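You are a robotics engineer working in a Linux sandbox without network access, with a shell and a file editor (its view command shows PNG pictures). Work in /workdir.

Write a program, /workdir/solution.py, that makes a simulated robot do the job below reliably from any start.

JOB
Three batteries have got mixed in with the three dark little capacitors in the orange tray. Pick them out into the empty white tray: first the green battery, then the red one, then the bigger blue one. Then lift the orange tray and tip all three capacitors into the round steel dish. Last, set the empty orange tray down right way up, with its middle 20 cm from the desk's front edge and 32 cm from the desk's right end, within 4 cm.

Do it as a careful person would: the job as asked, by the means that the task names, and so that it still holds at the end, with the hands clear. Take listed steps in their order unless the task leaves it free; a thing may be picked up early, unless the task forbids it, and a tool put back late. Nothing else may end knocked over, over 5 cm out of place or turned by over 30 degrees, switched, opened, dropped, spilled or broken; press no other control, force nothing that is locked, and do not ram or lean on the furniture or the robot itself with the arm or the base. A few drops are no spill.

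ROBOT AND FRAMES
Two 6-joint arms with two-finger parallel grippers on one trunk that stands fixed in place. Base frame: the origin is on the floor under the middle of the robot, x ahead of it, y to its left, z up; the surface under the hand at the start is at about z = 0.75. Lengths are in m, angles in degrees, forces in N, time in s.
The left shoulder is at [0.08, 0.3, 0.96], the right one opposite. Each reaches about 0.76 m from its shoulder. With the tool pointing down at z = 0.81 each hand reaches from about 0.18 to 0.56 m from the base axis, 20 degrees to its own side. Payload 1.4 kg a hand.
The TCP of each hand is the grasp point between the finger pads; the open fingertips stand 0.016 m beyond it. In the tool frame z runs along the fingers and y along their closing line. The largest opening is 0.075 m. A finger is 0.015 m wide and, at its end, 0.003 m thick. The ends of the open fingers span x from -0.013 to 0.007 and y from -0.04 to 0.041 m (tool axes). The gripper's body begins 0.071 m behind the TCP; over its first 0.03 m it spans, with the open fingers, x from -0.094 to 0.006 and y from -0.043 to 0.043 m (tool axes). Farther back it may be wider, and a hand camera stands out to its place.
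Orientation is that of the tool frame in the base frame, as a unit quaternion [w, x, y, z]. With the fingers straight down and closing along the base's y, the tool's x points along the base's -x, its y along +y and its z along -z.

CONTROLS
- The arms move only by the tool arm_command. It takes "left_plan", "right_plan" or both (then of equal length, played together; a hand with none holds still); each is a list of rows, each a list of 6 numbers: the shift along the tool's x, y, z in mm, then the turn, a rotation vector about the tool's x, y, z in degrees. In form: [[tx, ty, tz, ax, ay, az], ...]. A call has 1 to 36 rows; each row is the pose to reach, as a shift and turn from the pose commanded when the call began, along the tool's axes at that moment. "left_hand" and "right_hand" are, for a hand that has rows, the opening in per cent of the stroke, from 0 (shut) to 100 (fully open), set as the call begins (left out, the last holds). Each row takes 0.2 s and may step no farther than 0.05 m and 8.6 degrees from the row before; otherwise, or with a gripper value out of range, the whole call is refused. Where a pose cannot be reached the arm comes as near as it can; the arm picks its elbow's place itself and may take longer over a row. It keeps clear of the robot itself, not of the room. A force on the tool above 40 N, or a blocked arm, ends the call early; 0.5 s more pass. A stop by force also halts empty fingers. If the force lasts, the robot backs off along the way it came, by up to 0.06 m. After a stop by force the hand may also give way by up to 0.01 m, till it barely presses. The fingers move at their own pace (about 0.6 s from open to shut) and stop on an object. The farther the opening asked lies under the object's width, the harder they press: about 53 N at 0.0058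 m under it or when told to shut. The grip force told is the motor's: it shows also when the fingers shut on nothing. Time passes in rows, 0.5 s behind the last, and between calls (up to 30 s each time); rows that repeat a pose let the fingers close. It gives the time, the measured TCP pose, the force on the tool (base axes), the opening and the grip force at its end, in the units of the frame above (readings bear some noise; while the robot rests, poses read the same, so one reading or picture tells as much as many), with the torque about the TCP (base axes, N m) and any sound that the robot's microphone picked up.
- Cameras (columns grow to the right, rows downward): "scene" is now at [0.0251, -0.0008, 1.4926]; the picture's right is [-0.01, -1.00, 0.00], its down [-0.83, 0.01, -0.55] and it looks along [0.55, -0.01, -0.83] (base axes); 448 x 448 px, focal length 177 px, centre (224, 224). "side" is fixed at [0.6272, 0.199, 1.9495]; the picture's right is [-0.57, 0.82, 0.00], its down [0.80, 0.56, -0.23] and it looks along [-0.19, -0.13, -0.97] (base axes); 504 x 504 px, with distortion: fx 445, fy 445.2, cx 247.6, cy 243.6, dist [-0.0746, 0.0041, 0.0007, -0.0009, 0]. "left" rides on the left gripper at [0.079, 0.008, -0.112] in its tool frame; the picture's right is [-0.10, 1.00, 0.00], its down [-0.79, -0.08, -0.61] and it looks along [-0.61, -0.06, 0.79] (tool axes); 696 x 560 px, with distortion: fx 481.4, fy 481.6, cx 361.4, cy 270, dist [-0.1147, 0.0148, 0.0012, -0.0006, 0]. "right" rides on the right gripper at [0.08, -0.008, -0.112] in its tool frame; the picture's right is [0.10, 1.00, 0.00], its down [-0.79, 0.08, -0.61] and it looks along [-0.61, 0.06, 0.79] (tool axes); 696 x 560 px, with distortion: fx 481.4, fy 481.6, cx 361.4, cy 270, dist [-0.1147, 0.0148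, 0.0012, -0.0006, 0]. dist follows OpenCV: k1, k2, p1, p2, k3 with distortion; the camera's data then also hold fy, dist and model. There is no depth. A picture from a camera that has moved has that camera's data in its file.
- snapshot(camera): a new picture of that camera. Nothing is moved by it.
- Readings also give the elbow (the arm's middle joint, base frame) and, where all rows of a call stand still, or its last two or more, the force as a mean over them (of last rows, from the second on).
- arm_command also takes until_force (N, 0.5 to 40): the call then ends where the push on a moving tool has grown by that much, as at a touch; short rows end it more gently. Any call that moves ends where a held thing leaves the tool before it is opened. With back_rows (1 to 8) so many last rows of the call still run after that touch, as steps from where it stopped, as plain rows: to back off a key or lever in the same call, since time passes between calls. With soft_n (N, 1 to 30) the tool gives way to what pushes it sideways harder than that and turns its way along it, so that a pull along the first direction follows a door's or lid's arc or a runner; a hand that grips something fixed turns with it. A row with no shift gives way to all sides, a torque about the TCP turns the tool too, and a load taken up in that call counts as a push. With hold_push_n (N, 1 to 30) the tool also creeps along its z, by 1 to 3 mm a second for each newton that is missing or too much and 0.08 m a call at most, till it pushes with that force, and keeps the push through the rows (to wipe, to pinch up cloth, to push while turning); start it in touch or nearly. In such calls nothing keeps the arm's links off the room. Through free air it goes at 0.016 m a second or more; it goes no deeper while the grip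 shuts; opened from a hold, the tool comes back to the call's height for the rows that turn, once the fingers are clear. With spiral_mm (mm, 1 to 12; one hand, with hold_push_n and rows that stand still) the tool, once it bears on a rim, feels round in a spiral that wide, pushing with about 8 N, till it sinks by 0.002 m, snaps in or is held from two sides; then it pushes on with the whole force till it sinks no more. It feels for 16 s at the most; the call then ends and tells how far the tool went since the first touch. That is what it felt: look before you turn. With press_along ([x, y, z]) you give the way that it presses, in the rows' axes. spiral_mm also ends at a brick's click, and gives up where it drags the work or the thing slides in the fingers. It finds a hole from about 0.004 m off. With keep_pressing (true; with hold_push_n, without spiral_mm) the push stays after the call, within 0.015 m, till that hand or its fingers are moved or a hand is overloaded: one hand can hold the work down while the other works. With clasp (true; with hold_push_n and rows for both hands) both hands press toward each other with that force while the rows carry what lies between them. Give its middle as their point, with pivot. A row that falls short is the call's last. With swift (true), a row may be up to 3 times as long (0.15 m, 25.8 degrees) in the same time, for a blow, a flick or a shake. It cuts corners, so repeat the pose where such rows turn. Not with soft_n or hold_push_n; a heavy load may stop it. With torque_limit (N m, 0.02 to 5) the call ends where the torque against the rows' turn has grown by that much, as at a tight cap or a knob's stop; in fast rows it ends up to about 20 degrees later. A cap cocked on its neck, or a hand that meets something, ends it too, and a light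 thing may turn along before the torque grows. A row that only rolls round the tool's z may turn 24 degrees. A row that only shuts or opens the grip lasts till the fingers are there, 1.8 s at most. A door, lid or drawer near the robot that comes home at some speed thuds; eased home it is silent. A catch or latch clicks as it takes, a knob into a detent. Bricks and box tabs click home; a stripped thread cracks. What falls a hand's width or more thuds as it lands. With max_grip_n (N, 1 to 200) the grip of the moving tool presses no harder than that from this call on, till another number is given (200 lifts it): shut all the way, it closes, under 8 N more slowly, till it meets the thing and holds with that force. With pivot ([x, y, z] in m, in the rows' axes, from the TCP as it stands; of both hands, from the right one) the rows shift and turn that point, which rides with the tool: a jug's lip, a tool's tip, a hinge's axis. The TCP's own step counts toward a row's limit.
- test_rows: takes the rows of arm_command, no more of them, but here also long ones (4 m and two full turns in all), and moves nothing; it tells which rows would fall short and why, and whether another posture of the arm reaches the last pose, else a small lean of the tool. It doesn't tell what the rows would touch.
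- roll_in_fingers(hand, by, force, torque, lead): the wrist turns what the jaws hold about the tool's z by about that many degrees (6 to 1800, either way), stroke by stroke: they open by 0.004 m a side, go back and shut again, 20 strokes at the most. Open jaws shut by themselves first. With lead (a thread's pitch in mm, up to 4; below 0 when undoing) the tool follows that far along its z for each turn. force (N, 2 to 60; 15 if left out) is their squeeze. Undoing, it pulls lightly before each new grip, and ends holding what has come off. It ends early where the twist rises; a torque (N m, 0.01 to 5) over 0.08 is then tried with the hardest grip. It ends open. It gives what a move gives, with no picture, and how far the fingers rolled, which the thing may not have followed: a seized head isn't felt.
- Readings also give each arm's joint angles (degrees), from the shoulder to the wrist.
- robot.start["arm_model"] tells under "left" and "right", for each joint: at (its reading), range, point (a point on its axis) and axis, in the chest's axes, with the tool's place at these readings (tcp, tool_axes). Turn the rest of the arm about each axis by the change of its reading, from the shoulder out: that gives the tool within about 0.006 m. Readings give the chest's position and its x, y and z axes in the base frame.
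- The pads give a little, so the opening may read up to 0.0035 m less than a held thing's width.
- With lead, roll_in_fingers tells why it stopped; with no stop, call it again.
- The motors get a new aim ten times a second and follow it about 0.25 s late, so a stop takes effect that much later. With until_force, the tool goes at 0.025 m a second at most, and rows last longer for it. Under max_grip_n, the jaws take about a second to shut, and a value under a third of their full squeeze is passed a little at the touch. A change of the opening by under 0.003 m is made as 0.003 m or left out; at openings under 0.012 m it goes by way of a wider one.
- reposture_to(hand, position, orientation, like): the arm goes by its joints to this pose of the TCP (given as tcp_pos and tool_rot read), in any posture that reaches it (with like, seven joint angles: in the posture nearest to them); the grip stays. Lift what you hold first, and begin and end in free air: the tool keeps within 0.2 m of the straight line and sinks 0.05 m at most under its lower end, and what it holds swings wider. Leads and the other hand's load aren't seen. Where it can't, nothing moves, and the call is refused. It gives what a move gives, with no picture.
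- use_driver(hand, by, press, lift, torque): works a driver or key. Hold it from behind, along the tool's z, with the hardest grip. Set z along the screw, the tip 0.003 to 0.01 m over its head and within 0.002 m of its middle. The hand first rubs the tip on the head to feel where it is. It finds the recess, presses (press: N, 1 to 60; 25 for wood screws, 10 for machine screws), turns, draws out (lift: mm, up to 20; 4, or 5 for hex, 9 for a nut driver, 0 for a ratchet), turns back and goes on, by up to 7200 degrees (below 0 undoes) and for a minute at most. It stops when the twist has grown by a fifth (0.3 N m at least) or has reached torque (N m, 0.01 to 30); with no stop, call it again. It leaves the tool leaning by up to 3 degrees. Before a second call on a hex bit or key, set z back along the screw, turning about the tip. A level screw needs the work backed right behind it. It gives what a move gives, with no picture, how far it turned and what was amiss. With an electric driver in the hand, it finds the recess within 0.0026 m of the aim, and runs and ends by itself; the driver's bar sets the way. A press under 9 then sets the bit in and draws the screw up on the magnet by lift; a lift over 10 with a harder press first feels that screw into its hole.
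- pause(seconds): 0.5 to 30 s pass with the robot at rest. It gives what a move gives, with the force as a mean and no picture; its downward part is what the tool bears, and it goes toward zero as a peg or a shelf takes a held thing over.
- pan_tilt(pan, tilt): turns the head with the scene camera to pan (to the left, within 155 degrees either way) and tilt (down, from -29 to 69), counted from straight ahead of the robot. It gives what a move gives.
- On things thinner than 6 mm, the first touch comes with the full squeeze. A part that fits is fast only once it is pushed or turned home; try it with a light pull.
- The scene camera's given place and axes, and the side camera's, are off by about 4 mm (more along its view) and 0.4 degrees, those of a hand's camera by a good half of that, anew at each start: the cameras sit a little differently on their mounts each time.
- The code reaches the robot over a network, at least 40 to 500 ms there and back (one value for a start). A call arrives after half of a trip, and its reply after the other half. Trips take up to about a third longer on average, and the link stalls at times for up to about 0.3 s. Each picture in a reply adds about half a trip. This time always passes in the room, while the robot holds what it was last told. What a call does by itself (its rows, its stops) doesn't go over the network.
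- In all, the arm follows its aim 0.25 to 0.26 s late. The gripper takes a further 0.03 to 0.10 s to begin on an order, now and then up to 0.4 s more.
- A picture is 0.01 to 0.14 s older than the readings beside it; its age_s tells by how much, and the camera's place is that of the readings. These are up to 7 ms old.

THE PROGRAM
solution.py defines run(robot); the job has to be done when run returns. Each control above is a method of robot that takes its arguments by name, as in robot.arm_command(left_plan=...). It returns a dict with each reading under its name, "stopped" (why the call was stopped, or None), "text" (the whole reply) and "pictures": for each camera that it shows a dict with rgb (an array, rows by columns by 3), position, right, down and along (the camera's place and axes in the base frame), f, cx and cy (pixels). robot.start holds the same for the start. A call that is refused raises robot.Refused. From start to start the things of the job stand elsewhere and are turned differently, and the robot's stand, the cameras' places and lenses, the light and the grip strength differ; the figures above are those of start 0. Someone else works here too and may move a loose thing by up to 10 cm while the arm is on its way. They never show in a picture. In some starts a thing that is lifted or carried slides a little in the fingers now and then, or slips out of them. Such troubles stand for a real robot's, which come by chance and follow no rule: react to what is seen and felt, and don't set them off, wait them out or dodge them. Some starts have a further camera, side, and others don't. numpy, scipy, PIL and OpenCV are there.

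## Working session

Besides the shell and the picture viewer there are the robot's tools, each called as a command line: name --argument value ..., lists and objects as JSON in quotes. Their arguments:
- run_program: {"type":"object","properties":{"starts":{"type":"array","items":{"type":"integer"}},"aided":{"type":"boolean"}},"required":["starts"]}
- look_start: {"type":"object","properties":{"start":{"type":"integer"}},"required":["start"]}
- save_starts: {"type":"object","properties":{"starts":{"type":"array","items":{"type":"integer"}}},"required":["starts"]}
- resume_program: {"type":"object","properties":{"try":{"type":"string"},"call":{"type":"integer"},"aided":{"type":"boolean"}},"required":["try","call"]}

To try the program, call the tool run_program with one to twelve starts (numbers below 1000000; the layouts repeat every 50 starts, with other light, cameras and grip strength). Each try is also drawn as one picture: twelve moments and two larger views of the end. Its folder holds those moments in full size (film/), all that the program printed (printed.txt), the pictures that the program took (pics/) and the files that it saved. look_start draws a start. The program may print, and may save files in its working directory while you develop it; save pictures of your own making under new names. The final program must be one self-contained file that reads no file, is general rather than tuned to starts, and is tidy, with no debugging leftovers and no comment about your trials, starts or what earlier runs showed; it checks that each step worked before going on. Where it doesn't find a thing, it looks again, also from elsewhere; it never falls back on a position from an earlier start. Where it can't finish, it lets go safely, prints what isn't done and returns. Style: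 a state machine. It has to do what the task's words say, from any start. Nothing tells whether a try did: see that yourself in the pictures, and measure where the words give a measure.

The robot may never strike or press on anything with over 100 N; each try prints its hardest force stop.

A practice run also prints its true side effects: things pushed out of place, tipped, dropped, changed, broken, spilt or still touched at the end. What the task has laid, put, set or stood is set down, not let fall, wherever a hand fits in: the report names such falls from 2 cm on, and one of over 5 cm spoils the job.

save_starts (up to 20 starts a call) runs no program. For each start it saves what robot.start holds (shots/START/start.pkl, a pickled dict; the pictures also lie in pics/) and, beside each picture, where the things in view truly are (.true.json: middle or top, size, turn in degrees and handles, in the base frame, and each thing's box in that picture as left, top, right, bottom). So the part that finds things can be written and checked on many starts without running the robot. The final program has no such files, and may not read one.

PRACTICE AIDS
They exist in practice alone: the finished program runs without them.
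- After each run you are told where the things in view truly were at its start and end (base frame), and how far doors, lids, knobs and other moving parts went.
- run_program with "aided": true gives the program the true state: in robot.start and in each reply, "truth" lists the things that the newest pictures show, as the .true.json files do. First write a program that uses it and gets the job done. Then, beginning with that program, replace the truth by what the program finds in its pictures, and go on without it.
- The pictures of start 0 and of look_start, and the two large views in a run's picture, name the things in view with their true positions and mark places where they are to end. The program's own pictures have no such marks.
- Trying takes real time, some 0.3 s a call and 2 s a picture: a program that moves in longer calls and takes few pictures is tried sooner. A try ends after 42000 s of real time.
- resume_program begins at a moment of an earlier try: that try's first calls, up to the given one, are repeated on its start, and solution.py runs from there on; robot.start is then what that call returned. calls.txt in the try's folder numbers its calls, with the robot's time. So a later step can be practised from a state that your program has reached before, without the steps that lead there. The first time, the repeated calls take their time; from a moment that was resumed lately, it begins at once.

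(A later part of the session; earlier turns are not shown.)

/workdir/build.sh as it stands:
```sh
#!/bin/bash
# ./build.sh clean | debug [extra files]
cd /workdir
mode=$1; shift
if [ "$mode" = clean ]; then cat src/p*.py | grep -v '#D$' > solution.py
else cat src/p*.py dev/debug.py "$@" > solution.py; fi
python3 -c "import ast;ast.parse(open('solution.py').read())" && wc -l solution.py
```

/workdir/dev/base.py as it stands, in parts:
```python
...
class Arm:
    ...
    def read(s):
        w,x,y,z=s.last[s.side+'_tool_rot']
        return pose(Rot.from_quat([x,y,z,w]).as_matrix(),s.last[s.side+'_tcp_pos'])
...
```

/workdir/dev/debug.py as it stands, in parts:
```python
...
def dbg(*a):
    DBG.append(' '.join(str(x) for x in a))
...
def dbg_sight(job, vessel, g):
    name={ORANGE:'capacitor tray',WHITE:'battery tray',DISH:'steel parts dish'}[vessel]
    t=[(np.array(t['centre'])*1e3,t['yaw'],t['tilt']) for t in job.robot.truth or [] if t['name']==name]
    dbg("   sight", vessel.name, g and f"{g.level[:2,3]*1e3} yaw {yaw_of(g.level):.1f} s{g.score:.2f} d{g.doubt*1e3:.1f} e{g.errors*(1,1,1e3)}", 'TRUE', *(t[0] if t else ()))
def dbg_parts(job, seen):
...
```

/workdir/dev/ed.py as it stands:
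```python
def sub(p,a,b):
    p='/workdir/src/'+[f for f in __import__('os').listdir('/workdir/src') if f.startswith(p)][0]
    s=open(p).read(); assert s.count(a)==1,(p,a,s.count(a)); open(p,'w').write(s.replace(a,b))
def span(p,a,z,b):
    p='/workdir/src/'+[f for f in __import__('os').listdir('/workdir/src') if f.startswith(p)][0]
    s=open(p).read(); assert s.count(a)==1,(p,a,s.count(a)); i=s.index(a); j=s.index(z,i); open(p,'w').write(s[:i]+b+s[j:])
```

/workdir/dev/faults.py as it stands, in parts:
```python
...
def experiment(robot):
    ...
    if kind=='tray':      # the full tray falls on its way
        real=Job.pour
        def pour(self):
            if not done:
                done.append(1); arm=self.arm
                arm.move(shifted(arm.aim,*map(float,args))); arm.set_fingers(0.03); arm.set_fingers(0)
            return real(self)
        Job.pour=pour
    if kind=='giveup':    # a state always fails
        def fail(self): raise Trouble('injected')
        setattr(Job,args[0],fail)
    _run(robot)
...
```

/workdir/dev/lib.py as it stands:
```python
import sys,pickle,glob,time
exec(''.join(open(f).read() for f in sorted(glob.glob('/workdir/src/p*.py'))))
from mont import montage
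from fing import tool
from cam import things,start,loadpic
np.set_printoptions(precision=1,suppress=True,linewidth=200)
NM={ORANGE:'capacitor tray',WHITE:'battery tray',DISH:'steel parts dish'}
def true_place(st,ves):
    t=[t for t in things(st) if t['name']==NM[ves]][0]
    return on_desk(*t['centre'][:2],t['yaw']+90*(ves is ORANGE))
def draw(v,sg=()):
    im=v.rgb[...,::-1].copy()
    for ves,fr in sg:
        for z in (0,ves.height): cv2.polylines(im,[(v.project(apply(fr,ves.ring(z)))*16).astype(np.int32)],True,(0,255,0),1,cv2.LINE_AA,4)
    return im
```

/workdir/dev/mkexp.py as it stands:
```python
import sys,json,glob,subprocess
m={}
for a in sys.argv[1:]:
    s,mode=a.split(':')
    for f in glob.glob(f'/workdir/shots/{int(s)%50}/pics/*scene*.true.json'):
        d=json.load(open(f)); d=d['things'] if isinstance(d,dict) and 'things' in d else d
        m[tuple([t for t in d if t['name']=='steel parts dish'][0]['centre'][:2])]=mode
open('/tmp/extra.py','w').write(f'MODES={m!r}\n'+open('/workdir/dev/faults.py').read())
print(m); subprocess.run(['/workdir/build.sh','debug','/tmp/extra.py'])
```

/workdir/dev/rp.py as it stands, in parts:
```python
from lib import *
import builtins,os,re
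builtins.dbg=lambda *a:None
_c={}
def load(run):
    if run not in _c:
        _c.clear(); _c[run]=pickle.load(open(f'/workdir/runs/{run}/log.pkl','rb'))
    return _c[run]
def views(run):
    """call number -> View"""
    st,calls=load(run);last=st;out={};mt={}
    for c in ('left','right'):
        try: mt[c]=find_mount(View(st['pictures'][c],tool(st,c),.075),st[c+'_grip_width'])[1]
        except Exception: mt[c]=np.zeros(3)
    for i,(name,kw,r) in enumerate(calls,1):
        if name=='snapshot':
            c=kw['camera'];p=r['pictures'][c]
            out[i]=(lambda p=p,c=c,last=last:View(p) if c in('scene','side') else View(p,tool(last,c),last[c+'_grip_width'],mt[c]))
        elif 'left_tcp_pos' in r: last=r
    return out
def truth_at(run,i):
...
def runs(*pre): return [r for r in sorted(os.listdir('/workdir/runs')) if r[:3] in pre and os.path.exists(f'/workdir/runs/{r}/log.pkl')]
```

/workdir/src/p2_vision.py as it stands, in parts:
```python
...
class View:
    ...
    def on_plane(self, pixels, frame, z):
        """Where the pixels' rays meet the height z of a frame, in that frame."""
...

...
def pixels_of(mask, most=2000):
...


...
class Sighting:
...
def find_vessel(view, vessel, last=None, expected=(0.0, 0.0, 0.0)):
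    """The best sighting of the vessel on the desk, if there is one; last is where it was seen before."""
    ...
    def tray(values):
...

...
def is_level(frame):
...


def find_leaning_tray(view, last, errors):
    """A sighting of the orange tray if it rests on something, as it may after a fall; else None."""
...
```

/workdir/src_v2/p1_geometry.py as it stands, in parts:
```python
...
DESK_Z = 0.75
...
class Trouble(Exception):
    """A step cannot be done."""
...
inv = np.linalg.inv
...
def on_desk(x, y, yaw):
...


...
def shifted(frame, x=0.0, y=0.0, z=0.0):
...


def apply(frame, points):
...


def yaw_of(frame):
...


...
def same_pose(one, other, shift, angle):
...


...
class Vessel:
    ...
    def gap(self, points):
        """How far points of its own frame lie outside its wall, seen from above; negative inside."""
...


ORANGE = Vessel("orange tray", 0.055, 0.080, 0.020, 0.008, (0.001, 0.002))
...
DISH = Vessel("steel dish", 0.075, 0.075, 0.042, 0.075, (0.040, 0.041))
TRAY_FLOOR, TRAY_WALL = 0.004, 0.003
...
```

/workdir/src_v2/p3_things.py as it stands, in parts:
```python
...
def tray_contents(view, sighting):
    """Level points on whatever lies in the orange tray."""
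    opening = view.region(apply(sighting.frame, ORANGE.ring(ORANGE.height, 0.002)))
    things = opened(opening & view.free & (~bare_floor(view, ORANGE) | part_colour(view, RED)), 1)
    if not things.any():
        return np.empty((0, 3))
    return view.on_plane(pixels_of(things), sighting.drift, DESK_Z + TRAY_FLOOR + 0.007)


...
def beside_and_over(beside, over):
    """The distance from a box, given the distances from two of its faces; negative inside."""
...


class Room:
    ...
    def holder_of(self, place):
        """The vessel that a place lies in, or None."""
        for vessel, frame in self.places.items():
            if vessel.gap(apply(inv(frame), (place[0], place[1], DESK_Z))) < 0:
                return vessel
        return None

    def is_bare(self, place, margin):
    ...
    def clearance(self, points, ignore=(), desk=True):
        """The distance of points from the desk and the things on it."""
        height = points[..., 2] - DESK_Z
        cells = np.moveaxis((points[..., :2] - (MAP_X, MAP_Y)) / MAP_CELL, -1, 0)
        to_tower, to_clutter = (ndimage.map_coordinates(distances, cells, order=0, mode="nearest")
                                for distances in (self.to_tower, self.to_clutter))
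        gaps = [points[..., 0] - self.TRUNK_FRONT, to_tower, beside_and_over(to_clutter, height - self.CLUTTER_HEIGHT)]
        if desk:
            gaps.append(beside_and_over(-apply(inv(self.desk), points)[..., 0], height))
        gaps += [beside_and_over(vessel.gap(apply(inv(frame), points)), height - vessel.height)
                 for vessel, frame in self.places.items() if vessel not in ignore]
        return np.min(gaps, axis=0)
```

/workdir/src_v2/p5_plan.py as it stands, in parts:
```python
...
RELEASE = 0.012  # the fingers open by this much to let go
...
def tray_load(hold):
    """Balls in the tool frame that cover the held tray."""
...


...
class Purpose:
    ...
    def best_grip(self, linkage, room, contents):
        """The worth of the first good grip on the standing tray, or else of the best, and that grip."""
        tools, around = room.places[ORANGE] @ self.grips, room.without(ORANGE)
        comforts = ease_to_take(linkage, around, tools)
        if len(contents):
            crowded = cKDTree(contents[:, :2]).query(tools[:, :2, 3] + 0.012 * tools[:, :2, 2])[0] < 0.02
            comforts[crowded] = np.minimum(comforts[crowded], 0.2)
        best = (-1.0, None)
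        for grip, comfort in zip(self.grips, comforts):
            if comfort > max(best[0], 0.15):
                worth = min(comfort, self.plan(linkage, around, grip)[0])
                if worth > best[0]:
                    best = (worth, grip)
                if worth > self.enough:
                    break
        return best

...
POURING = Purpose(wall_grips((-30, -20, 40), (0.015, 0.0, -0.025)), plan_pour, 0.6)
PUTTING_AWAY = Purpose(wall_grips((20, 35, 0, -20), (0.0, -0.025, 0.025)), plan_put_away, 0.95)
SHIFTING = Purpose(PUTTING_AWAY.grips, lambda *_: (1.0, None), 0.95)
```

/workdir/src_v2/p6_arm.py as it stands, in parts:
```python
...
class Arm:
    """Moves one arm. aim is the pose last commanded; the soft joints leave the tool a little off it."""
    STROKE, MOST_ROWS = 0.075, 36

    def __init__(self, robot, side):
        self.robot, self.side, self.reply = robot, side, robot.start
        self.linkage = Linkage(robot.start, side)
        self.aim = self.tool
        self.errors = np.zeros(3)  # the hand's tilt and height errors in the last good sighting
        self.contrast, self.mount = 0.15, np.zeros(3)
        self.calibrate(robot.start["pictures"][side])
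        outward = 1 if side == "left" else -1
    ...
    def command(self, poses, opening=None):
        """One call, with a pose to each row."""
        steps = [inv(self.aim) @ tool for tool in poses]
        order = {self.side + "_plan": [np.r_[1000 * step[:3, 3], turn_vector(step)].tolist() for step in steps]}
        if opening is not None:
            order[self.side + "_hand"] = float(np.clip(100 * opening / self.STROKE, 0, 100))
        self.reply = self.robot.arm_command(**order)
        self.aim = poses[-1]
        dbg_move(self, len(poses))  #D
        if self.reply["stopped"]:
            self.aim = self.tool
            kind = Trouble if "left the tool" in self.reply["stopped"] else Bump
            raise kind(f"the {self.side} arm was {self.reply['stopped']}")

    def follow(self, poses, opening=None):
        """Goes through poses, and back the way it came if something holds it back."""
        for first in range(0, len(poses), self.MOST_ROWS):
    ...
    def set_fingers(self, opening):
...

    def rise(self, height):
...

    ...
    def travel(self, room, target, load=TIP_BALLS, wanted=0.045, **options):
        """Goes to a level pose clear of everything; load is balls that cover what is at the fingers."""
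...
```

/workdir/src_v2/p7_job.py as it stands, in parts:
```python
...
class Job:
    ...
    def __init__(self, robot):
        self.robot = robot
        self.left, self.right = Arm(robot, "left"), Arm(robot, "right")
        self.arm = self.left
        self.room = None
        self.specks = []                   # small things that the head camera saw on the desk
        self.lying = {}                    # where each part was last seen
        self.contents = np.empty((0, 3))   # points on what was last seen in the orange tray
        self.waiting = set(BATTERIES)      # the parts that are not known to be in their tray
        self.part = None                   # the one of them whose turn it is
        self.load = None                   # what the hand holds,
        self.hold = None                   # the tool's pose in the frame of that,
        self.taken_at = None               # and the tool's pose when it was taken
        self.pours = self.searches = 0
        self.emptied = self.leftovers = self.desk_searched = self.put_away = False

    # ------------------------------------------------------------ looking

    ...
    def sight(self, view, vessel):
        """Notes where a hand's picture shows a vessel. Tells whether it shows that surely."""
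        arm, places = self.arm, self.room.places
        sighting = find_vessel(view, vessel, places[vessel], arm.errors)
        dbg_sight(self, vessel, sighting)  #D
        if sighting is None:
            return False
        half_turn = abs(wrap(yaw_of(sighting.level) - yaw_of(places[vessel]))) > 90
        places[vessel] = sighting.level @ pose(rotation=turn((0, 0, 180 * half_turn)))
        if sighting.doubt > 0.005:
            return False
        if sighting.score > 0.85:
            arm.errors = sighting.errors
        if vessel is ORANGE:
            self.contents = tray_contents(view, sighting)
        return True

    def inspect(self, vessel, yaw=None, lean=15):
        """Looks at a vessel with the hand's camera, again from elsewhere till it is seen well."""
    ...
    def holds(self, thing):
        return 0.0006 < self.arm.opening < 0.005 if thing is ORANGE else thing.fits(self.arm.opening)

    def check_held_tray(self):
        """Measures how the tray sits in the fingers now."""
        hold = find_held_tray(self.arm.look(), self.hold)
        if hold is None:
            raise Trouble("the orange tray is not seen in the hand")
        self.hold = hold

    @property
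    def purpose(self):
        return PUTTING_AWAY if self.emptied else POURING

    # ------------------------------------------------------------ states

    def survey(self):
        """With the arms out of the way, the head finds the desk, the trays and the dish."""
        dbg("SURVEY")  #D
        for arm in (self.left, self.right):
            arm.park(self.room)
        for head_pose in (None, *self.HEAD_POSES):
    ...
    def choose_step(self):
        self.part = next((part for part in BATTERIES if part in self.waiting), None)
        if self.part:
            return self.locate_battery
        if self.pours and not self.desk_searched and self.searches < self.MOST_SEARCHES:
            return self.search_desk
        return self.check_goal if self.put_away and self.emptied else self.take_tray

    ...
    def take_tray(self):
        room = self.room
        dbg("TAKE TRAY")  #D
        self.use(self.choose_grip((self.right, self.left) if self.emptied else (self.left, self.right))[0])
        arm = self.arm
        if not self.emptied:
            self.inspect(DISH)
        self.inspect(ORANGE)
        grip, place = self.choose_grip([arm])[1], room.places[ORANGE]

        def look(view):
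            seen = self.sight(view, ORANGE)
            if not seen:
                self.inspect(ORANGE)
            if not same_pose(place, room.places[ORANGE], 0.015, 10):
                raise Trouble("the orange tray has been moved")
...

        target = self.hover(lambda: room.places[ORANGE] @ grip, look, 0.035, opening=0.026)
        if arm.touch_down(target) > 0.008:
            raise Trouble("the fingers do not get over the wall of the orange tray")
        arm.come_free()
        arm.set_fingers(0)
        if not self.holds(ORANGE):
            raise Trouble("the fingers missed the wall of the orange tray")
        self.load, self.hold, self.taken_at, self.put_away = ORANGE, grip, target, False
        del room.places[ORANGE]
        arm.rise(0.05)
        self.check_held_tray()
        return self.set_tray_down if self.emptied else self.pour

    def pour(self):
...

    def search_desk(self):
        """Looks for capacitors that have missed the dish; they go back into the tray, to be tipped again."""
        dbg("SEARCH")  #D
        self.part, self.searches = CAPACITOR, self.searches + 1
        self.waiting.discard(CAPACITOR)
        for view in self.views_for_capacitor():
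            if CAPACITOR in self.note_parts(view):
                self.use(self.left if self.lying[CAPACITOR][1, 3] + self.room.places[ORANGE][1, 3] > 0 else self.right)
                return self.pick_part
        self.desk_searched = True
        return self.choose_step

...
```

```bash
cd /workdir; cat > /tmp/e.py <<'E'
from ed import *
sub('p3','''    """Level points on whatever lies in the orange tray."""''','''    """Points on whatever lies in the orange tray."""''')
sub('p3','''    return view.on_plane(pixels_of(things), sighting.drift, DESK_Z + TRAY_FLOOR + 0.007)''',
'''    return apply(sighting.level, view.on_plane(pixels_of(things), sighting.frame, TRAY_FLOOR + 0.007))''')
sub('p3','''        gaps += [beside_and_over(vessel.gap(apply(inv(frame), points)), height - vessel.height)
                 for vessel, frame in self.places.items() if vessel not in ignore]
''','''        for vessel, frame in self.places.items():
            if vessel not in ignore:
                local = apply(inv(frame), points)
                gaps.append(beside_and_over(vessel.gap(local), local[..., 2] - vessel.height))
''')
sub('p5','''        if len(contents):
            crowded = cKDTree(contents[:, :2]).query(tools[:, :2, 3] + 0.012 * tools[:, :2, 2])[0] < 0.02
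            comforts[crowded] = np.minimum(comforts[crowded], 0.2)
''','''        tips = apply_each(tools, (0, 0, 0.012))
        awkward = tips[:, 2] > DESK_Z + 0.04  # at the raised end of a leaning tray
        if len(contents):
            awkward |= cKDTree(contents[:, :2]).query(tips[:, :2])[0] < 0.02
        comforts[awkward] = np.minimum(comforts[awkward], 0.2)
'''.replace('apply_each(tools, (0, 0, 0.012))','tools[:, :3, 3] + 0.012 * tools[:, :3, 2]'))
sub('p7','''        self.emptied = self.leftovers = self.desk_searched = self.put_away = False
''','''        self.emptied = self.leftovers = self.desk_searched = self.put_away = False
        self.fallen = False                # whether the orange tray lies where it has slipped out of the hand
''')
sub('p7','''        sighting = find_vessel(view, vessel, places[vessel], arm.errors)
''','''        sighting = find_vessel(view, vessel, places[vessel], arm.errors)
        if vessel is ORANGE and self.fallen:
            sighting = find_leaning_tray(view, places[ORANGE], arm.errors) or sighting
''')
sub('p7','''    @property
    def purpose(self):
        return PUTTING_AWAY if self.emptied else POURING
''','''    @property
    def purpose(self):
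        return PUTTING_AWAY if self.emptied else SHIFTING if self.fallen else POURING
''')
sub('p7','''        if self.pours and not self.desk_searched and self.searches < self.MOST_SEARCHES:
''','''        if self.fallen:
            return self.take_tray
        if self.pours and not self.desk_searched and self.searches < self.MOST_SEARCHES:
''')
sub('p7','''        if not self.emptied:
            self.inspect(DISH)
''','''        pouring = self.purpose is POURING
        if pouring:
            self.inspect(DISH)
''')
sub('p7','''        self.load, self.hold, self.taken_at, self.put_away = ORANGE, grip, target, False
''','''        self.load, self.hold, self.taken_at = ORANGE, grip, target
        self.put_away = self.fallen = False
''')
sub('p7','''        return self.set_tray_down if self.emptied else self.pour
''','''        return self.pour if pouring else self.set_tray_down
''')
sub('p7','''        self.load = None
        self.arm.set_fingers(self.arm.opening + RELEASE)
        self.arm.rise(0.05)
        return self.survey
''','''        self.fallen |= self.load is ORANGE
        self.load = None
        self.arm.set_fingers(self.arm.opening + RELEASE)
        self.arm.rise(0.05)
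        return self.survey
''')
E
dev/py /tmp/e.py; grep -n "def take_tray" -A36 src/p7_job.py
```

```text
264:    def take_tray(self):
265-        room = self.room
266-        dbg("TAKE TRAY")  #D
267-        self.use(self.choose_grip((self.right, self.left) if self.emptied else (self.left, self.right))[0])
268-        arm = self.arm
269-        pouring = self.purpose is POURING
270-        if pouring:
271-            self.inspect(DISH)
272-        self.inspect(ORANGE)
273-        grip, place = self.choose_grip([arm])[1], room.places[ORANGE]
274-
275-        def look(view):
276-            seen = self.sight(view, ORANGE)
277-            if not seen:
278-                self.inspect(ORANGE)
279-            if not same_pose(place, room.places[ORANGE], 0.015, 10):
280-                raise Trouble("the orange tray has been moved")
281-            return seen
282-
283-        target = self.hover(lambda: room.places[ORANGE] @ grip, look, 0.035, opening=0.026)
284-        if arm.touch_down(target) > 0.008:
285-            raise Trouble("the fingers do not get over the wall of the orange tray")
286-        arm.come_free()
287-        arm.set_fingers(0)
288-        if not self.holds(ORANGE):
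289-            raise Trouble("the fingers missed the wall of the orange tray")
290-        self.load, self.hold, self.taken_at = ORANGE, grip, target
291-        self.put_away = self.fallen = False
292-        del room.places[ORANGE]
293-        arm.rise(0.05)
294-        self.check_held_tray()
295-        return self.pour if pouring else self.set_tray_down
296-
297-    def pour(self):
298-        arm, room = self.arm, self.room
299-        dbg("POUR")  #D
300-        view = self.head_view()
```

```bash
cd /workdir; cat > /tmp/e.py <<'E'
from ed import *
sub('p7','''        if self.fallen:
            return self.take_tray
''','''        if self.fallen:
            return self.check_fallen_tray
''')
sub('p7','''            if not same_pose(place, room.places[ORANGE], 0.015, 10):
''','''            if not same_pose(place, room.places[ORANGE], 0.04 if self.fallen else 0.015, 10):
''')
sub('p7','''    def search_desk(self):
''','''    def check_fallen_tray(self):
        """Sees how the tray has landed. If it leans on something, it is first moved to a free spot."""
        dbg("CHECK FALLEN")  #D
        self.inspect(ORANGE)
        self.fallen = not is_level(self.room.places[ORANGE])
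        return self.take_tray if self.fallen else self.choose_step

    def search_desk(self):
''')
E
dev/py /tmp/e.py
python3 - <<'E'
s=open('/workdir/dev/faults.py').read()
s=s.replace("    if kind=='giveup':","""    if kind=='lean':      # the tray is let fall with its middle at a place near the dish; state; dx, dy from the dish
        name=args[0]; real=getattr(Job,name)
        def fall(self):
            if not done and (name=='pour' or self.emptied and self.arm is getattr(self,args[3])):
                done.append(1); arm=self.arm
                tray=arm.aim@inv(self.hold); d=self.room.places[DISH][:2,3]+(float(args[1]),float(args[2]))
                if name=='pour' or args[3]=='right':
                    spot=on_desk(*d,yaw_of(tray))
                else: spot=on_desk(*d,yaw_of(self.taken_at@inv(self.hold)))
                arm.travel(self.room,shifted(spot@self.hold,z=0.075),tray_load(self.hold)); arm.set_fingers(0.03); arm.set_fingers(0)
                raise Trouble('injected fall')
            return real(self)
        setattr(Job,name,fall)
    if kind=='giveup':""")
open('/workdir/dev/faults.py','w').write(s)
s=open('/workdir/dev/debug.py').read()
s=s.replace("""yaw {yaw_of(g.level):.1f} s{""","""yaw {yaw_of(g.level):.1f} {'' if is_level(g.level) else f'LEAN {g.level[:3,2]*100} z{g.level[2,3]*1e3:.0f} '}s{""")
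open('/workdir/dev/debug.py','w').write(s)
E
dev/py mkexp.py 13:tray,-0.02,-0.1,0.02 14:lean,pour,0,0.09 15:lean,set_tray_down,0,-0.09,right 16:lean,pour,0,0.0 17:lean,set_tray_down,-0.03,0.11,left
```

```text
1747 solution.py
{(0.522, 0.0): 'tray,-0.02,-0.1,0.02', (0.438, -0.043): 'lean,pour,0,0.09', (0.47, -0.037): 'lean,set_tray_down,0,-0.09,right', (0.466, -0.028): 'lean,pour,0,0.0', (0.42, -0.041): 'lean,set_tray_down,-0.03,0.11,left'}
```

run_program --starts '[13,14,15,16,17]' --aided true

```text
start 13: the program ran to its end; ended at 442 s after 295 calls; force stops 0; side effects: none; picture: runs/023_start13/film.png
truly, at the start (base frame, m): small battery middle [0.505, 0.24, 0.759], turned 0.0 degrees; battery tray middle [0.525, 0.427, 0.758], turned -174.0 degrees; small battery middle [0.505, 0.2, 0.759], turned 0.0 degrees; aa battery middle [0.505, 0.16, 0.761], turned 0.0 degrees; capacitor tray middle [0.52, 0.2, 0.76], turned -90.0 degrees; steel parts dish middle [0.522, 0.0, 0.771], turned -88.0 degrees; capacitor middle [0.555, 0.249, 0.759], turned -90.0 degrees; capacitor middle [0.558, 0.209, 0.758], turned -90.0 degrees; capacitor middle [0.555, 0.164, 0.76], turned -90.0 degrees; bare desk strip top [0.48, 0.07, 0.75], turned -90.0 degrees; power resistor middle [0.686, -0.308, 0.758], turned -84.0 degrees; glass fuse middle [0.692, -0.202, 0.757], turned -98.0 degrees; precision screwdriver middle [0.723, -0.421, 0.756], turned -6.0 degrees; power resistor middle [0.73, -0.31, 0.758], turned -89.0 degrees; parts tray middle [0.735, -0.27, 0.758], turned -92.0 degrees; blown fuse middle [0.732, -0.204, 0.757], turned -88.0 degrees
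truly, at the end (base frame, m): small battery middle [0.528, 0.461, 0.759], turned 1.0 degrees; battery tray middle [0.528, 0.428, 0.758], turned -174.0 degrees; small battery middle [0.527, 0.426, 0.759], turned 1.0 degrees; aa battery middle [0.524, 0.395, 0.761], turned 1.0 degrees; capacitor tray middle [0.494, 0.131, 0.785], turned -99.0 degrees; steel parts dish middle [0.522, 0.0, 0.771], turned -88.0 degrees; capacitor middle [0.52, 0.196, 0.761], turned -9.0 degrees; capacitor middle [0.475, 0.232, 0.754], turned -30.0 degrees; capacitor middle [0.497, 0.199, 0.762], turned 171.0 degrees; bare desk strip top [0.48, 0.07, 0.75], turned -90.0 degrees
FAULT tray,-0.02,-0.1,0.02
Trouble: the orange tray is not found
Trouble: the orange tray is not found
Trouble: the orange tray is not found
Trouble: the orange tray is not found
Trouble: the orange tray is not found
Trouble: the orange tray is not found
Trouble: the orange tray is not found
Trouble: the orange tray is not found
Trouble: the fingers do not get over the wall of the orange tray
Trouble: the orange tray is not found
Trouble: the fingers do not get over the wall of the orange tray
Trouble: the orange tray has been moved
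Not done: tipping the capacitors into the dish; setting the orange tray down at its place

start 14: the program ran to its end; ended at 445 s after 282 calls; force stops 0; side effects: none; picture: runs/023_start14/film.png
truly, at the start (base frame, m): small battery middle [0.505, 0.19, 0.759], turned 0.0 degrees; battery tray middle [0.511, 0.413, 0.758], turned -57.0 degrees; small battery middle [0.505, 0.15, 0.759], turned 0.0 degrees; aa battery middle [0.505, 0.11, 0.761], turned 0.0 degrees; capacitor tray middle [0.52, 0.15, 0.76], turned -90.0 degrees; steel parts dish middle [0.438, -0.043, 0.771], turned 96.0 degrees; capacitor middle [0.555, 0.199, 0.759], turned -90.0 degrees; capacitor middle [0.558, 0.159, 0.758], turned -90.0 degrees; capacitor middle [0.555, 0.114, 0.76], turned -90.0 degrees; bare desk strip top [0.48, 0.02, 0.75], turned -90.0 degrees; power resistor middle [0.686, -0.358, 0.758], turned -84.0 degrees; glass fuse middle [0.692, -0.252, 0.757], turned -98.0 degrees; power resistor middle [0.73, -0.36, 0.758], turned -89.0 degrees; blown fuse middle [0.732, -0.254, 0.757], turned -88.0 degrees; parts tray middle [0.735, -0.32, 0.758], turned -92.0 degrees; precision screwdriver middle [0.723, -0.471, 0.756], turned -6.0 degrees
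truly, at the end (base frame, m): small battery middle [0.515, 0.444, 0.759], turned 2.0 degrees; battery tray middle [0.511, 0.413, 0.758], turned -57.0 degrees; small battery middle [0.504, 0.413, 0.759], turned 2.0 degrees; aa battery middle [0.501, 0.377, 0.761], turned 2.0 degrees; capacitor tray middle [0.555, -0.217, 0.76], turned -75.0 degrees; steel parts dish middle [0.438, -0.043, 0.771], turned 96.0 degrees; capacitor middle [0.47, -0.021, 0.769], turned -166.0 degrees; capacitor middle [0.469, 0.002, 0.768], turned -51.0 degrees; capacitor middle [0.444, -0.046, 0.77], turned 108.0 degrees; bare desk strip top [0.48, 0.02, 0.75], turned -90.0 degrees
FAULT lean,pour,0,0.09
Trouble: the left arm was stopped in row 5 (left hand): the held thing left the tool; the commanded pose is now the measured one
Trouble: injected fall
off goal [-0.3  9.6]
The job is done.

start 15: the program ran to its end; ended at 248 s after 150 calls; force stops 0; side effects: none; picture: runs/023_start15/film.png
truly, at the start (base frame, m): small battery middle [0.455, 0.19, 0.759], turned 0.0 degrees; battery tray middle [0.457, 0.392, 0.758], turned 155.0 degrees; small battery middle [0.455, 0.15, 0.759], turned 0.0 degrees; aa battery middle [0.455, 0.11, 0.761], turned 0.0 degrees; capacitor tray middle [0.47, 0.15, 0.76], turned -90.0 degrees; steel parts dish middle [0.47, -0.037, 0.771], turned -165.0 degrees; capacitor middle [0.505, 0.199, 0.759], turned -90.0 degrees; capacitor middle [0.508, 0.159, 0.758], turned -90.0 degrees; capacitor middle [0.505, 0.114, 0.76], turned -90.0 degrees; bare desk strip top [0.43, 0.02, 0.75], turned -90.0 degrees; power resistor middle [0.636, -0.358, 0.758], turned -84.0 degrees; glass fuse middle [0.642, -0.252, 0.757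], turned -98.0 degrees; blown fuse middle [0.682, -0.254, 0.757], turned -88.0 degrees; power resistor middle [0.68, -0.36, 0.758], turned -89.0 degrees; parts tray middle [0.685, -0.32, 0.758], turned -92.0 degrees; precision screwdriver middle [0.673, -0.471, 0.756], turned -6.0 degrees
truly, at the end (base frame, m): small battery middle [0.45, 0.425, 0.759], turned 0.0 degrees; battery tray middle [0.457, 0.392, 0.758], turned 155.0 degrees; small battery middle [0.451, 0.388, 0.759], turned 0.0 degrees; aa battery middle [0.457, 0.345, 0.761], turned 0.0 degrees; capacitor tray middle [0.494, -0.245, 0.76], turned 85.0 degrees; steel parts dish middle [0.47, -0.037, 0.771], turned -165.0 degrees; capacitor middle [0.456, -0.019, 0.769], turned 50.0 degrees; capacitor middle [0.448, -0.044, 0.768], turned 41.0 degrees; capacitor middle [0.483, -0.001, 0.771], turned 28.0 degrees; bare desk strip top [0.43, 0.02, 0.75], turned -90.0 degrees; plastic jug middle [0.534, 0.687, 0.818], turned -10.0 degrees
FAULT lean,set_tray_down,0,-0.09,right
Trouble: injected fall
off goal [ -6.4 -13.1]
The job is done.

start 16: the program ran to its end; ended at 327 s after 183 calls; force stops 0; side effects: none; picture: runs/023_start16/film.png
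truly, at the start (base frame, m): small battery middle [0.505, 0.19, 0.759], turned 0.0 degrees; battery tray middle [0.503, 0.348, 0.758], turned 121.0 degrees; small battery middle [0.505, 0.15, 0.759], turned 0.0 degrees; aa battery middle [0.505, 0.11, 0.761], turned 0.0 degrees; capacitor tray middle [0.52, 0.15, 0.76], turned -90.0 degrees; steel parts dish middle [0.466, -0.028, 0.771], turned -83.0 degrees; capacitor middle [0.555, 0.199, 0.759], turned -90.0 degrees; capacitor middle [0.555, 0.114, 0.76], turned -90.0 degrees; bare desk strip top [0.48, 0.02, 0.75], turned -90.0 degrees; power resistor middle [0.686, -0.358, 0.758], turned -84.0 degrees; glass fuse middle [0.692, -0.252, 0.757], turned -98.0 degrees; power resistor middle [0.73, -0.36, 0.758], turned -89.0 degrees; blown fuse middle [0.732, -0.254, 0.757], turned -88.0 degrees; parts tray middle [0.735, -0.32, 0.758], turned -92.0 degrees; precision screwdriver middle [0.723, -0.471, 0.756], turned -6.0 degrees; case screw middle [0.702, 0.108, 0.756], turned 50.0 degrees
truly, at the end (base frame, m): small battery middle [0.508, 0.384, 0.759], turned 1.0 degrees; battery tray middle [0.503, 0.348, 0.758], turned 121.0 degrees; small battery middle [0.495, 0.348, 0.759], turned 1.0 degrees; aa battery middle [0.493, 0.315, 0.761], turned 1.0 degrees; capacitor tray middle [0.54, -0.23, 0.76], turned 77.0 degrees; steel parts dish middle [0.466, -0.029, 0.771], turned -82.0 degrees; capacitor middle [0.454, 0.006, 0.769], turned -169.0 degrees; capacitor middle [0.499, -0.058, 0.768], turned -26.0 degrees; capacitor middle [0.436, -0.011, 0.77], turned 19.0 degrees; bare desk strip top [0.48, 0.02, 0.75], turned -90.0 degrees; plastic jug middle [0.584, 0.687, 0.818], turned -10.0 degrees
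FAULT lean,pour,0,0.0
Trouble: injected fall
off goal [-11.6   0.4]
The job is done.

start 17: the program ran to its end; ended at 228 s after 128 calls; force stops 0; side effects: none; picture: runs/023_start17/film.png
truly, at the start (base frame, m): small battery middle [0.455, 0.19, 0.759], turned 0.0 degrees; battery tray middle [0.47, 0.343, 0.758], turned 174.0 degrees; small battery middle [0.455, 0.15, 0.759], turned 0.0 degrees; aa battery middle [0.455, 0.11, 0.761], turned 0.0 degrees; capacitor tray middle [0.47, 0.15, 0.76], turned -90.0 degrees; steel parts dish middle [0.42, -0.041, 0.771], turned 22.0 degrees; capacitor middle [0.505, 0.199, 0.759], turned -90.0 degrees; capacitor middle [0.508, 0.159, 0.758], turned -90.0 degrees; capacitor middle [0.505, 0.114, 0.76], turned -90.0 degrees; bare desk strip top [0.43, 0.02, 0.75], turned -90.0 degrees; power resistor middle [0.636, -0.358, 0.758], turned -84.0 degrees; glass fuse middle [0.642, -0.252, 0.757], turned -98.0 degrees; power resistor middle [0.68, -0.36, 0.758], turned -89.0 degrees; blown fuse middle [0.682, -0.254, 0.757], turned -88.0 degrees; parts tray middle [0.685, -0.32, 0.758], turned -92.0 degrees; precision screwdriver middle [0.673, -0.471, 0.756], turned -6.0 degrees
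truly, at the end (base frame, m): small battery middle [0.47, 0.377, 0.759], turned -1.0 degrees; battery tray middle [0.473, 0.343, 0.758], turned 174.0 degrees; small battery middle [0.465, 0.341, 0.759], turned 0.0 degrees; aa battery middle [0.462, 0.308, 0.761], turned -1.0 degrees; capacitor tray middle [0.503, -0.244, 0.76], turned -91.0 degrees; steel parts dish middle [0.42, -0.041, 0.771], turned 21.0 degrees; capacitor middle [0.449, -0.01, 0.769], turned -50.0 degrees; capacitor middle [0.431, -0.007, 0.77], turned -49.0 degrees; bare desk strip top [0.43, 0.02, 0.75], turned -90.0 degrees; plastic jug middle [0.534, 0.687, 0.818], turned -10.0 degrees; computer power button middle [0.605, 0.547, 1.121], slid to -0.0 (shut 0.0, open 0.002)
truly, parts that move: computer power button slides from 0 (shut) to 2 (open) mm: -0 at the start, -0 to -0 on the way, -0 at the end
FAULT lean,set_tray_down,-0.03,0.11,left
Trouble: injected fall
off goal [  2.6 -11.9]
The job is done.
```

```bash
cd /workdir; awk '/^POUR/{c++} c>=1' runs/023_start13/dbg.txt | head -32 | cut -c1-190; for s in 14 15 16 17; do echo == $s; awk '/injected/{c++} c>=1' runs/023_start$s/dbg.txt | grep -v "^  #" | head -16 | cut -c1-150; done
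```

```text
POUR
  #95 snap scene
   dish wood 0.0
   pour 0.8 7
  #96 l n36 t134.1 aim[564.4   5.8 906.6] lag[ 2.2  0.8 10.3] [-0.2 -0.8  0.5] w0.0 F[-1.2  1.5  0.1] m43 
  #97 snap scene
   dish wood 0.0
  #98 l n28 t140.5 aim[543.2  46.5 869.7] lag[ 3.5 -0.5 18.7] [-0.7 -2.6 -0.1] w0.0 F[-3.1  1.   7. ] m6 
  #99 l n8 t142.8 aim[543.2  46.5 869.7] lag[ 3.  -0.2 19.8] [-0.8 -2.1 -0.2] w0.0 F[-7.6  1.1  7.7] m6 
  #100 snap scene
    TRUE capacitor tray [489. 130. 785.] -93.0 18
    TRUE capacitor [513. 196. 760.] -3.0 109
    TRUE capacitor [475. 232. 754.] -30.0 135
    TRUE capacitor [489. 197. 762.] 177.0 18
  #101 l n10 t145.5 aim[564.4   5.8 916.9] lag[1.3 0.7 7.9] [-0.6 -1.1 -0.4] w0.0 F[-5.6  2.9  0.2] m41 
SET DOWN
   spot False [474.7 182. ] 0
  #102 l n26 t157.1 aim[422.  199.  813.9] lag[ 1.9 -0.5  3.8] [ 0.7 -1.  -0.6] w0.0 F[ 0.  -0.4  2.3] m32 
  #103 snap left
   held 1.0 [26.8 -9.2 33.9] [-0.4 19.5 -0. ]
  #104 l n7 t159.3 aim[413.6 231.5 819.9] lag[-1.3  0.5 -1.5] [-0.4  0.5 -0.1] w0.0 F[ 3.6  1.4 -1. ] m30 
  #105 l n6 t161.1 aim[414.9 230.9 794.9] lag[2.4 0.9 5.7] [-0.2 -0.8 -0.2] w0.0 F[-0.3  1.3  1.4] m30 
  #106 l n2 t162.1 aim[414.9 230.9 789.9] lag[2.2 0.3 4.5] [-0.2 -0.7 -0.2] w0.0 F[-0.4  0.9  0.9] m30 
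  #107 l n2 t163.1 aim[414.9 230.9 784.9] lag[ 3.  -0.1  5.2] [-0.2 -0.7 -0.2] w0.0 F[-0.4  0.9  2.3] m30 
   miss [  4.3  -0.7 -14.8]
  #108 l n2 t164.1 aim[414.9 230.9 792.1] lag[-0.7 -0.1 -1.5] [-0.4  0.1 -0.3] w0.0 F[ 3.5 -0.2 -1. ] m30 
  #109 l n4 t165.9 aim[414.9 230.9 792.1] lag[-1.9  0.2 -2. ] [-0.1  0.4 -0.1] w12.0 F[ 0.6  0.7 -1.8] m30 
  #110 l n5 t167.6 aim[414.9 230.9 842.1] lag[-4.8 -0.5 -6.4] [-0.1  1.  -0.1] w12.0 F[ 0.6  0.4 -2.9] m30 
CHECK TRAY
  #111 l n4 t169.0 aim[474.7 187.3 891.1] lag[-3.   1.   1.8] [ 0.2 -0.4  0.1] w74.9 F[-6.3  0.3  0.4] m26 
  #112 snap left
   sight orange tray [476.6 137.9] yaw -2.4 s0.78 d4.6 e[-5.6 -4.9 16.6] TRUE [484. 136. 783.] -91.0 17
== 14
TROUBLE Trouble('injected fall') 
RECOVER
SURVEY
room [ 549.8 -218. ] [array([514.5, 418.5]), array([430.6, -29. ]), array([438.1,  70.4])] specks [[454.5 316.7 750. ]
 [415.7 185.4 750. ]]
CHECK FALLEN
   held 1.0 [-21.8 -10.2  23.6] [-21.3   5.4 -12.9]
   sight orange tray [419.8  54.7] yaw 1.9 LEAN [ 3.3 37.2 92.8] z774 s1.00 d0.0 e[-1.7 -3.   5. ] TRUE [425.  70. 788.] -86.0 21
TAKE TRAY
   grip left 1.0 (array([53.5,  6. , 21.1]), array([-0. , -3.4, -9.4]))
   held 1.0 [-0.6 -1.6  0. ] [-0.5  0.5  0.1]
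   sight orange tray [419.2  53.2] yaw 1.8 LEAN [ 4.1 38.  92.4] z774 s1.00 d0.0 e[-1.7 -3.   5. ] TRUE [425.  70. 788.] -86.0 21
   grip left 1.0 (array([53.5,  6. , 21.1]), array([-0. , -3.4, -9.4]))
   held 1.0 [6.1 2.3 7.3] [ 1.  -3.9 -0.7]
   sight orange tray [425.6  58.3] yaw 2.7 LEAN [-2.6 36.1 93.2] z780 s1.00 d0.0 e[-1.7 -3.   5. ] TRUE [425.  70. 788.] -86.0 21
   miss [ 4.4 -2.2  2.7]
== 15
TROUBLE Trouble('injected fall') 
RECOVER
SURVEY
room [ 498.7 -238.9] [array([459.1, 390.8]), array([473.6, -30.9]), array([ 483.7, -163. ])] specks [[ 414.  -140.1  750. ]]
CHECK FALLEN
   held 1.0 [ 14.2 -15.1  21.5] [-17.8  -3.   18.7]
   sight orange tray [ 471.6 -146.1] yaw -168.8 LEAN [  6.1 -30.2  95.1] z772 s1.00 d0.0 e[ 1.4 -2.1  6.3] TRUE [ 470. -156.  787.] -84.0 20
TAKE TRAY
   grip right 1.0 (array([-53.5,  -6. ,  21.1]), array([ 0. ,  3.4, -9.4]))
   held 1.0 [-1.5 -1.6  0.7] [-0.6  0.3  0.2]
   sight orange tray [ 472.8 -144.5] yaw -168.7 LEAN [  5.8 -31.3  94.8] z773 s1.00 d0.0 e[ 1.4 -2.1  6.3] TRUE [ 470. -156.  787.] -84.0 20
   grip right 1.0 (array([-53.5,  -6. ,  21.1]), array([ 0. ,  3.4, -9.4]))
   held 1.0 [4.  8.2 1.5] [-0.4  0.7 -0.7]
   sight orange tray [ 470.5 -153.4] yaw -169.6 LEAN [  4.6 -32.1  94.6] z772 s1.00 d0.0 e[ 1.4 -2.1  6.3] TRUE [ 470. -156.  787.] -84.0 20
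   miss [3.8 0.9 0.5]
   held 1.0 [0.7 1.6 2. ] [-0.6 -1.3  0.1]
== 16
TROUBLE Trouble('injected fall') 
RECOVER
SURVEY
room [ 545.4 -226.4] [array([505.3, 348.8]), array([470.6, -34.2]), array([490.3,  11.2])] specks []
CHECK FALLEN
   held 1.0 [17.4 12.8 46.5] [ 1.2 -1.2 -0.4]
   sight orange tray [472.3  -0.8] yaw 177.0 LEAN [  2.1   2.  100. ] z797 s1.00 d0.0 e[-1.4 -0.1 -4.7] TRUE [473.   4. 802.] -92.0 0
TAKE TRAY
   grip left 0.2 (array([53.5, -6. , 21.1]), array([ 0. ,  3.4, -9.4]))
   grip right 0.2 (array([ 6. , 78.5, 21.1]), array([-3.4,  0. , -9.4]))
   held 1.0 [0.8 0.7 1. ] [-0.3 -0.8  0.2]
   sight orange tray [471.5  -1.5] yaw 177.2 LEAN [ 3.4  1.4 99.9] z798 s1.00 d0.0 e[-1.4 -0.1 -4.7] TRUE [473.   4. 802.] -92.0 0
   grip left 0.2 (array([53.5, -6. , 21.1]), array([ 0. ,  3.4, -9.4]))
   held 0.98 [-2.5 -0.2  0.4] [-0.2  2.5  0.4]
   sight orange tray [474.1  -1.4] yaw 177.6 LEAN [ -0.9   1.2 100. ] z798 s0.98 d0.0 e[-1.4 -0.1 -4.7] TRUE [473.   4. 802.] -92.0 0
   miss [-0.2 -0.9  3. ]
== 17
TROUBLE Trouble('injected fall') 
RECOVER
SURVEY
room [ 504.1 -240.8] [array([476. , 342.7]), array([426.4, -29.9]), array([399.5,  81. ])] specks []
CHECK FALLEN
   held 1.0 [-9.3 16.4 27.6] [-16.6   1.5  -8.9]
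   sight orange tray [388.7  96.5] yaw -3.7 LEAN [ 2.2 28.6 95.8] z778 s1.00 d0.0 e[-0.   5.  -4.6] TRUE [384.  88. 785.] -94.0 18
TAKE TRAY
   grip right 1.0 (array([-53.5,  -8.5,  20.5]), array([ 0. ,  5.7, -8.2]))
   held 0.97 [ -2.4 -18.8 -14.4] [-4.   1.7  1.6]
   sight orange tray [384.8  74.6] yaw -2.7 LEAN [ 5.5 35.  93.5] z769 s0.97 d0.0 e[0. 0. 0.] TRUE [384.  88. 785.] -94.0 18
   grip right 1.0 (array([-53.5,  -8.5,  20.5]), array([ 0. ,  5.7, -8.2]))
   held 1.0 [0.2 3.1 3.7] [-0.1 -0.7 -0.3]
   sight orange tray [385.3  78.7] yaw -2.8 LEAN [ 4.3 35.2 93.5] z772 s1.00 d0.0 e[0. 0. 0.] TRUE [384.  88. 785.] -94.0 18
   miss [ 0.7  1.3 -4. ]
   held 1.0 [-1.8 -1.   5.2] [ 0.2 -3.   0.1]
```

```bash
cd /workdir; cat > /tmp/e.py <<'E'
from ed import *
sub('p6','''    STROKE, MOST_ROWS = 0.075, 36
''','''    STROKE, SHUT, MOST_ROWS = 0.075, 0.0006, 36
''')
sub('p6','''        self.reply = self.robot.arm_command(**order)
''','''        stay_apart = opening is None and self.opening > self.SHUT
        self.reply = self.robot.arm_command(**order)
''')
sub('p6','''            raise kind(f"the {self.side} arm was {self.reply['stopped']}")
''','''            raise kind(f"the {self.side} arm was {self.reply['stopped']}")
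        if stay_apart and self.opening < self.SHUT:
            raise Trouble(f"the {self.side} hand has lost what it held")
''')
sub('p7','return 0.0006 < self.arm.opening < 0.005','return Arm.SHUT < self.arm.opening < 0.005')
E
dev/py /tmp/e.py; cat > /tmp/a.py <<'E'
from rp import *
lo=[];fl=[]
for run in runs('016','020','021','022','023'):
    st,calls=load(run); last=st
    for i,(n,kw,r) in enumerate(calls,1):
        if n!='arm_command': continue
        s='left' if 'left_plan' in kw else 'right'
        a,b=last[s+'_grip_width'],r[s+'_grip_width']
        if s+'_hand' not in kw:
            if a>.0006 and b<.0006: fl.append((run,i,round(a*1e3,1),round(b*1e3,1),bool(r['stopped'])))
            elif .0006<a<.005: lo.append(b)
        elif r['stopped']: pass
        if r['stopped'] and 'left the tool' in r['stopped']: print(run,i,'opening at stop',b)
        last=r
print(fl); print(len(lo),np.percentile(lo,(0,1,50,100))*1e3)
E
dev/py /tmp/a.py
```

```text
016_start35 89 opening at stop 0.0
016_start36 230 opening at stop 0.0
016_start42 62 opening at stop 0.0
016_start42 115 opening at stop 0.0
021_start68 119 opening at stop 0.0
023_start14 63 opening at stop 0.0
[('016_start35', 89, 2.3, 0.0, True), ('016_start36', 230, 1.8, 0.0, True), ('016_start42', 62, 12.9, 0.0, True), ('016_start42', 115, 2.4, 0.0, True), ('021_start68', 119, 2.2, 0.0, True), ('023_start14', 63, 12.9, 0.0, True)]
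787 [1.5 1.8 2.2 2.5]
```

```bash
cd /workdir; ./build.sh clean; awk 'length>120{print FNR": "length": "$0}' solution.py; grep -n -i "dbg\|truth\|open(\|pickle\|#D" solution.py; md5sum solution.py
```

```text
1597 solution.py
4e32ec9fdc8516e2ed8bc543f93d1c56  solution.py
```

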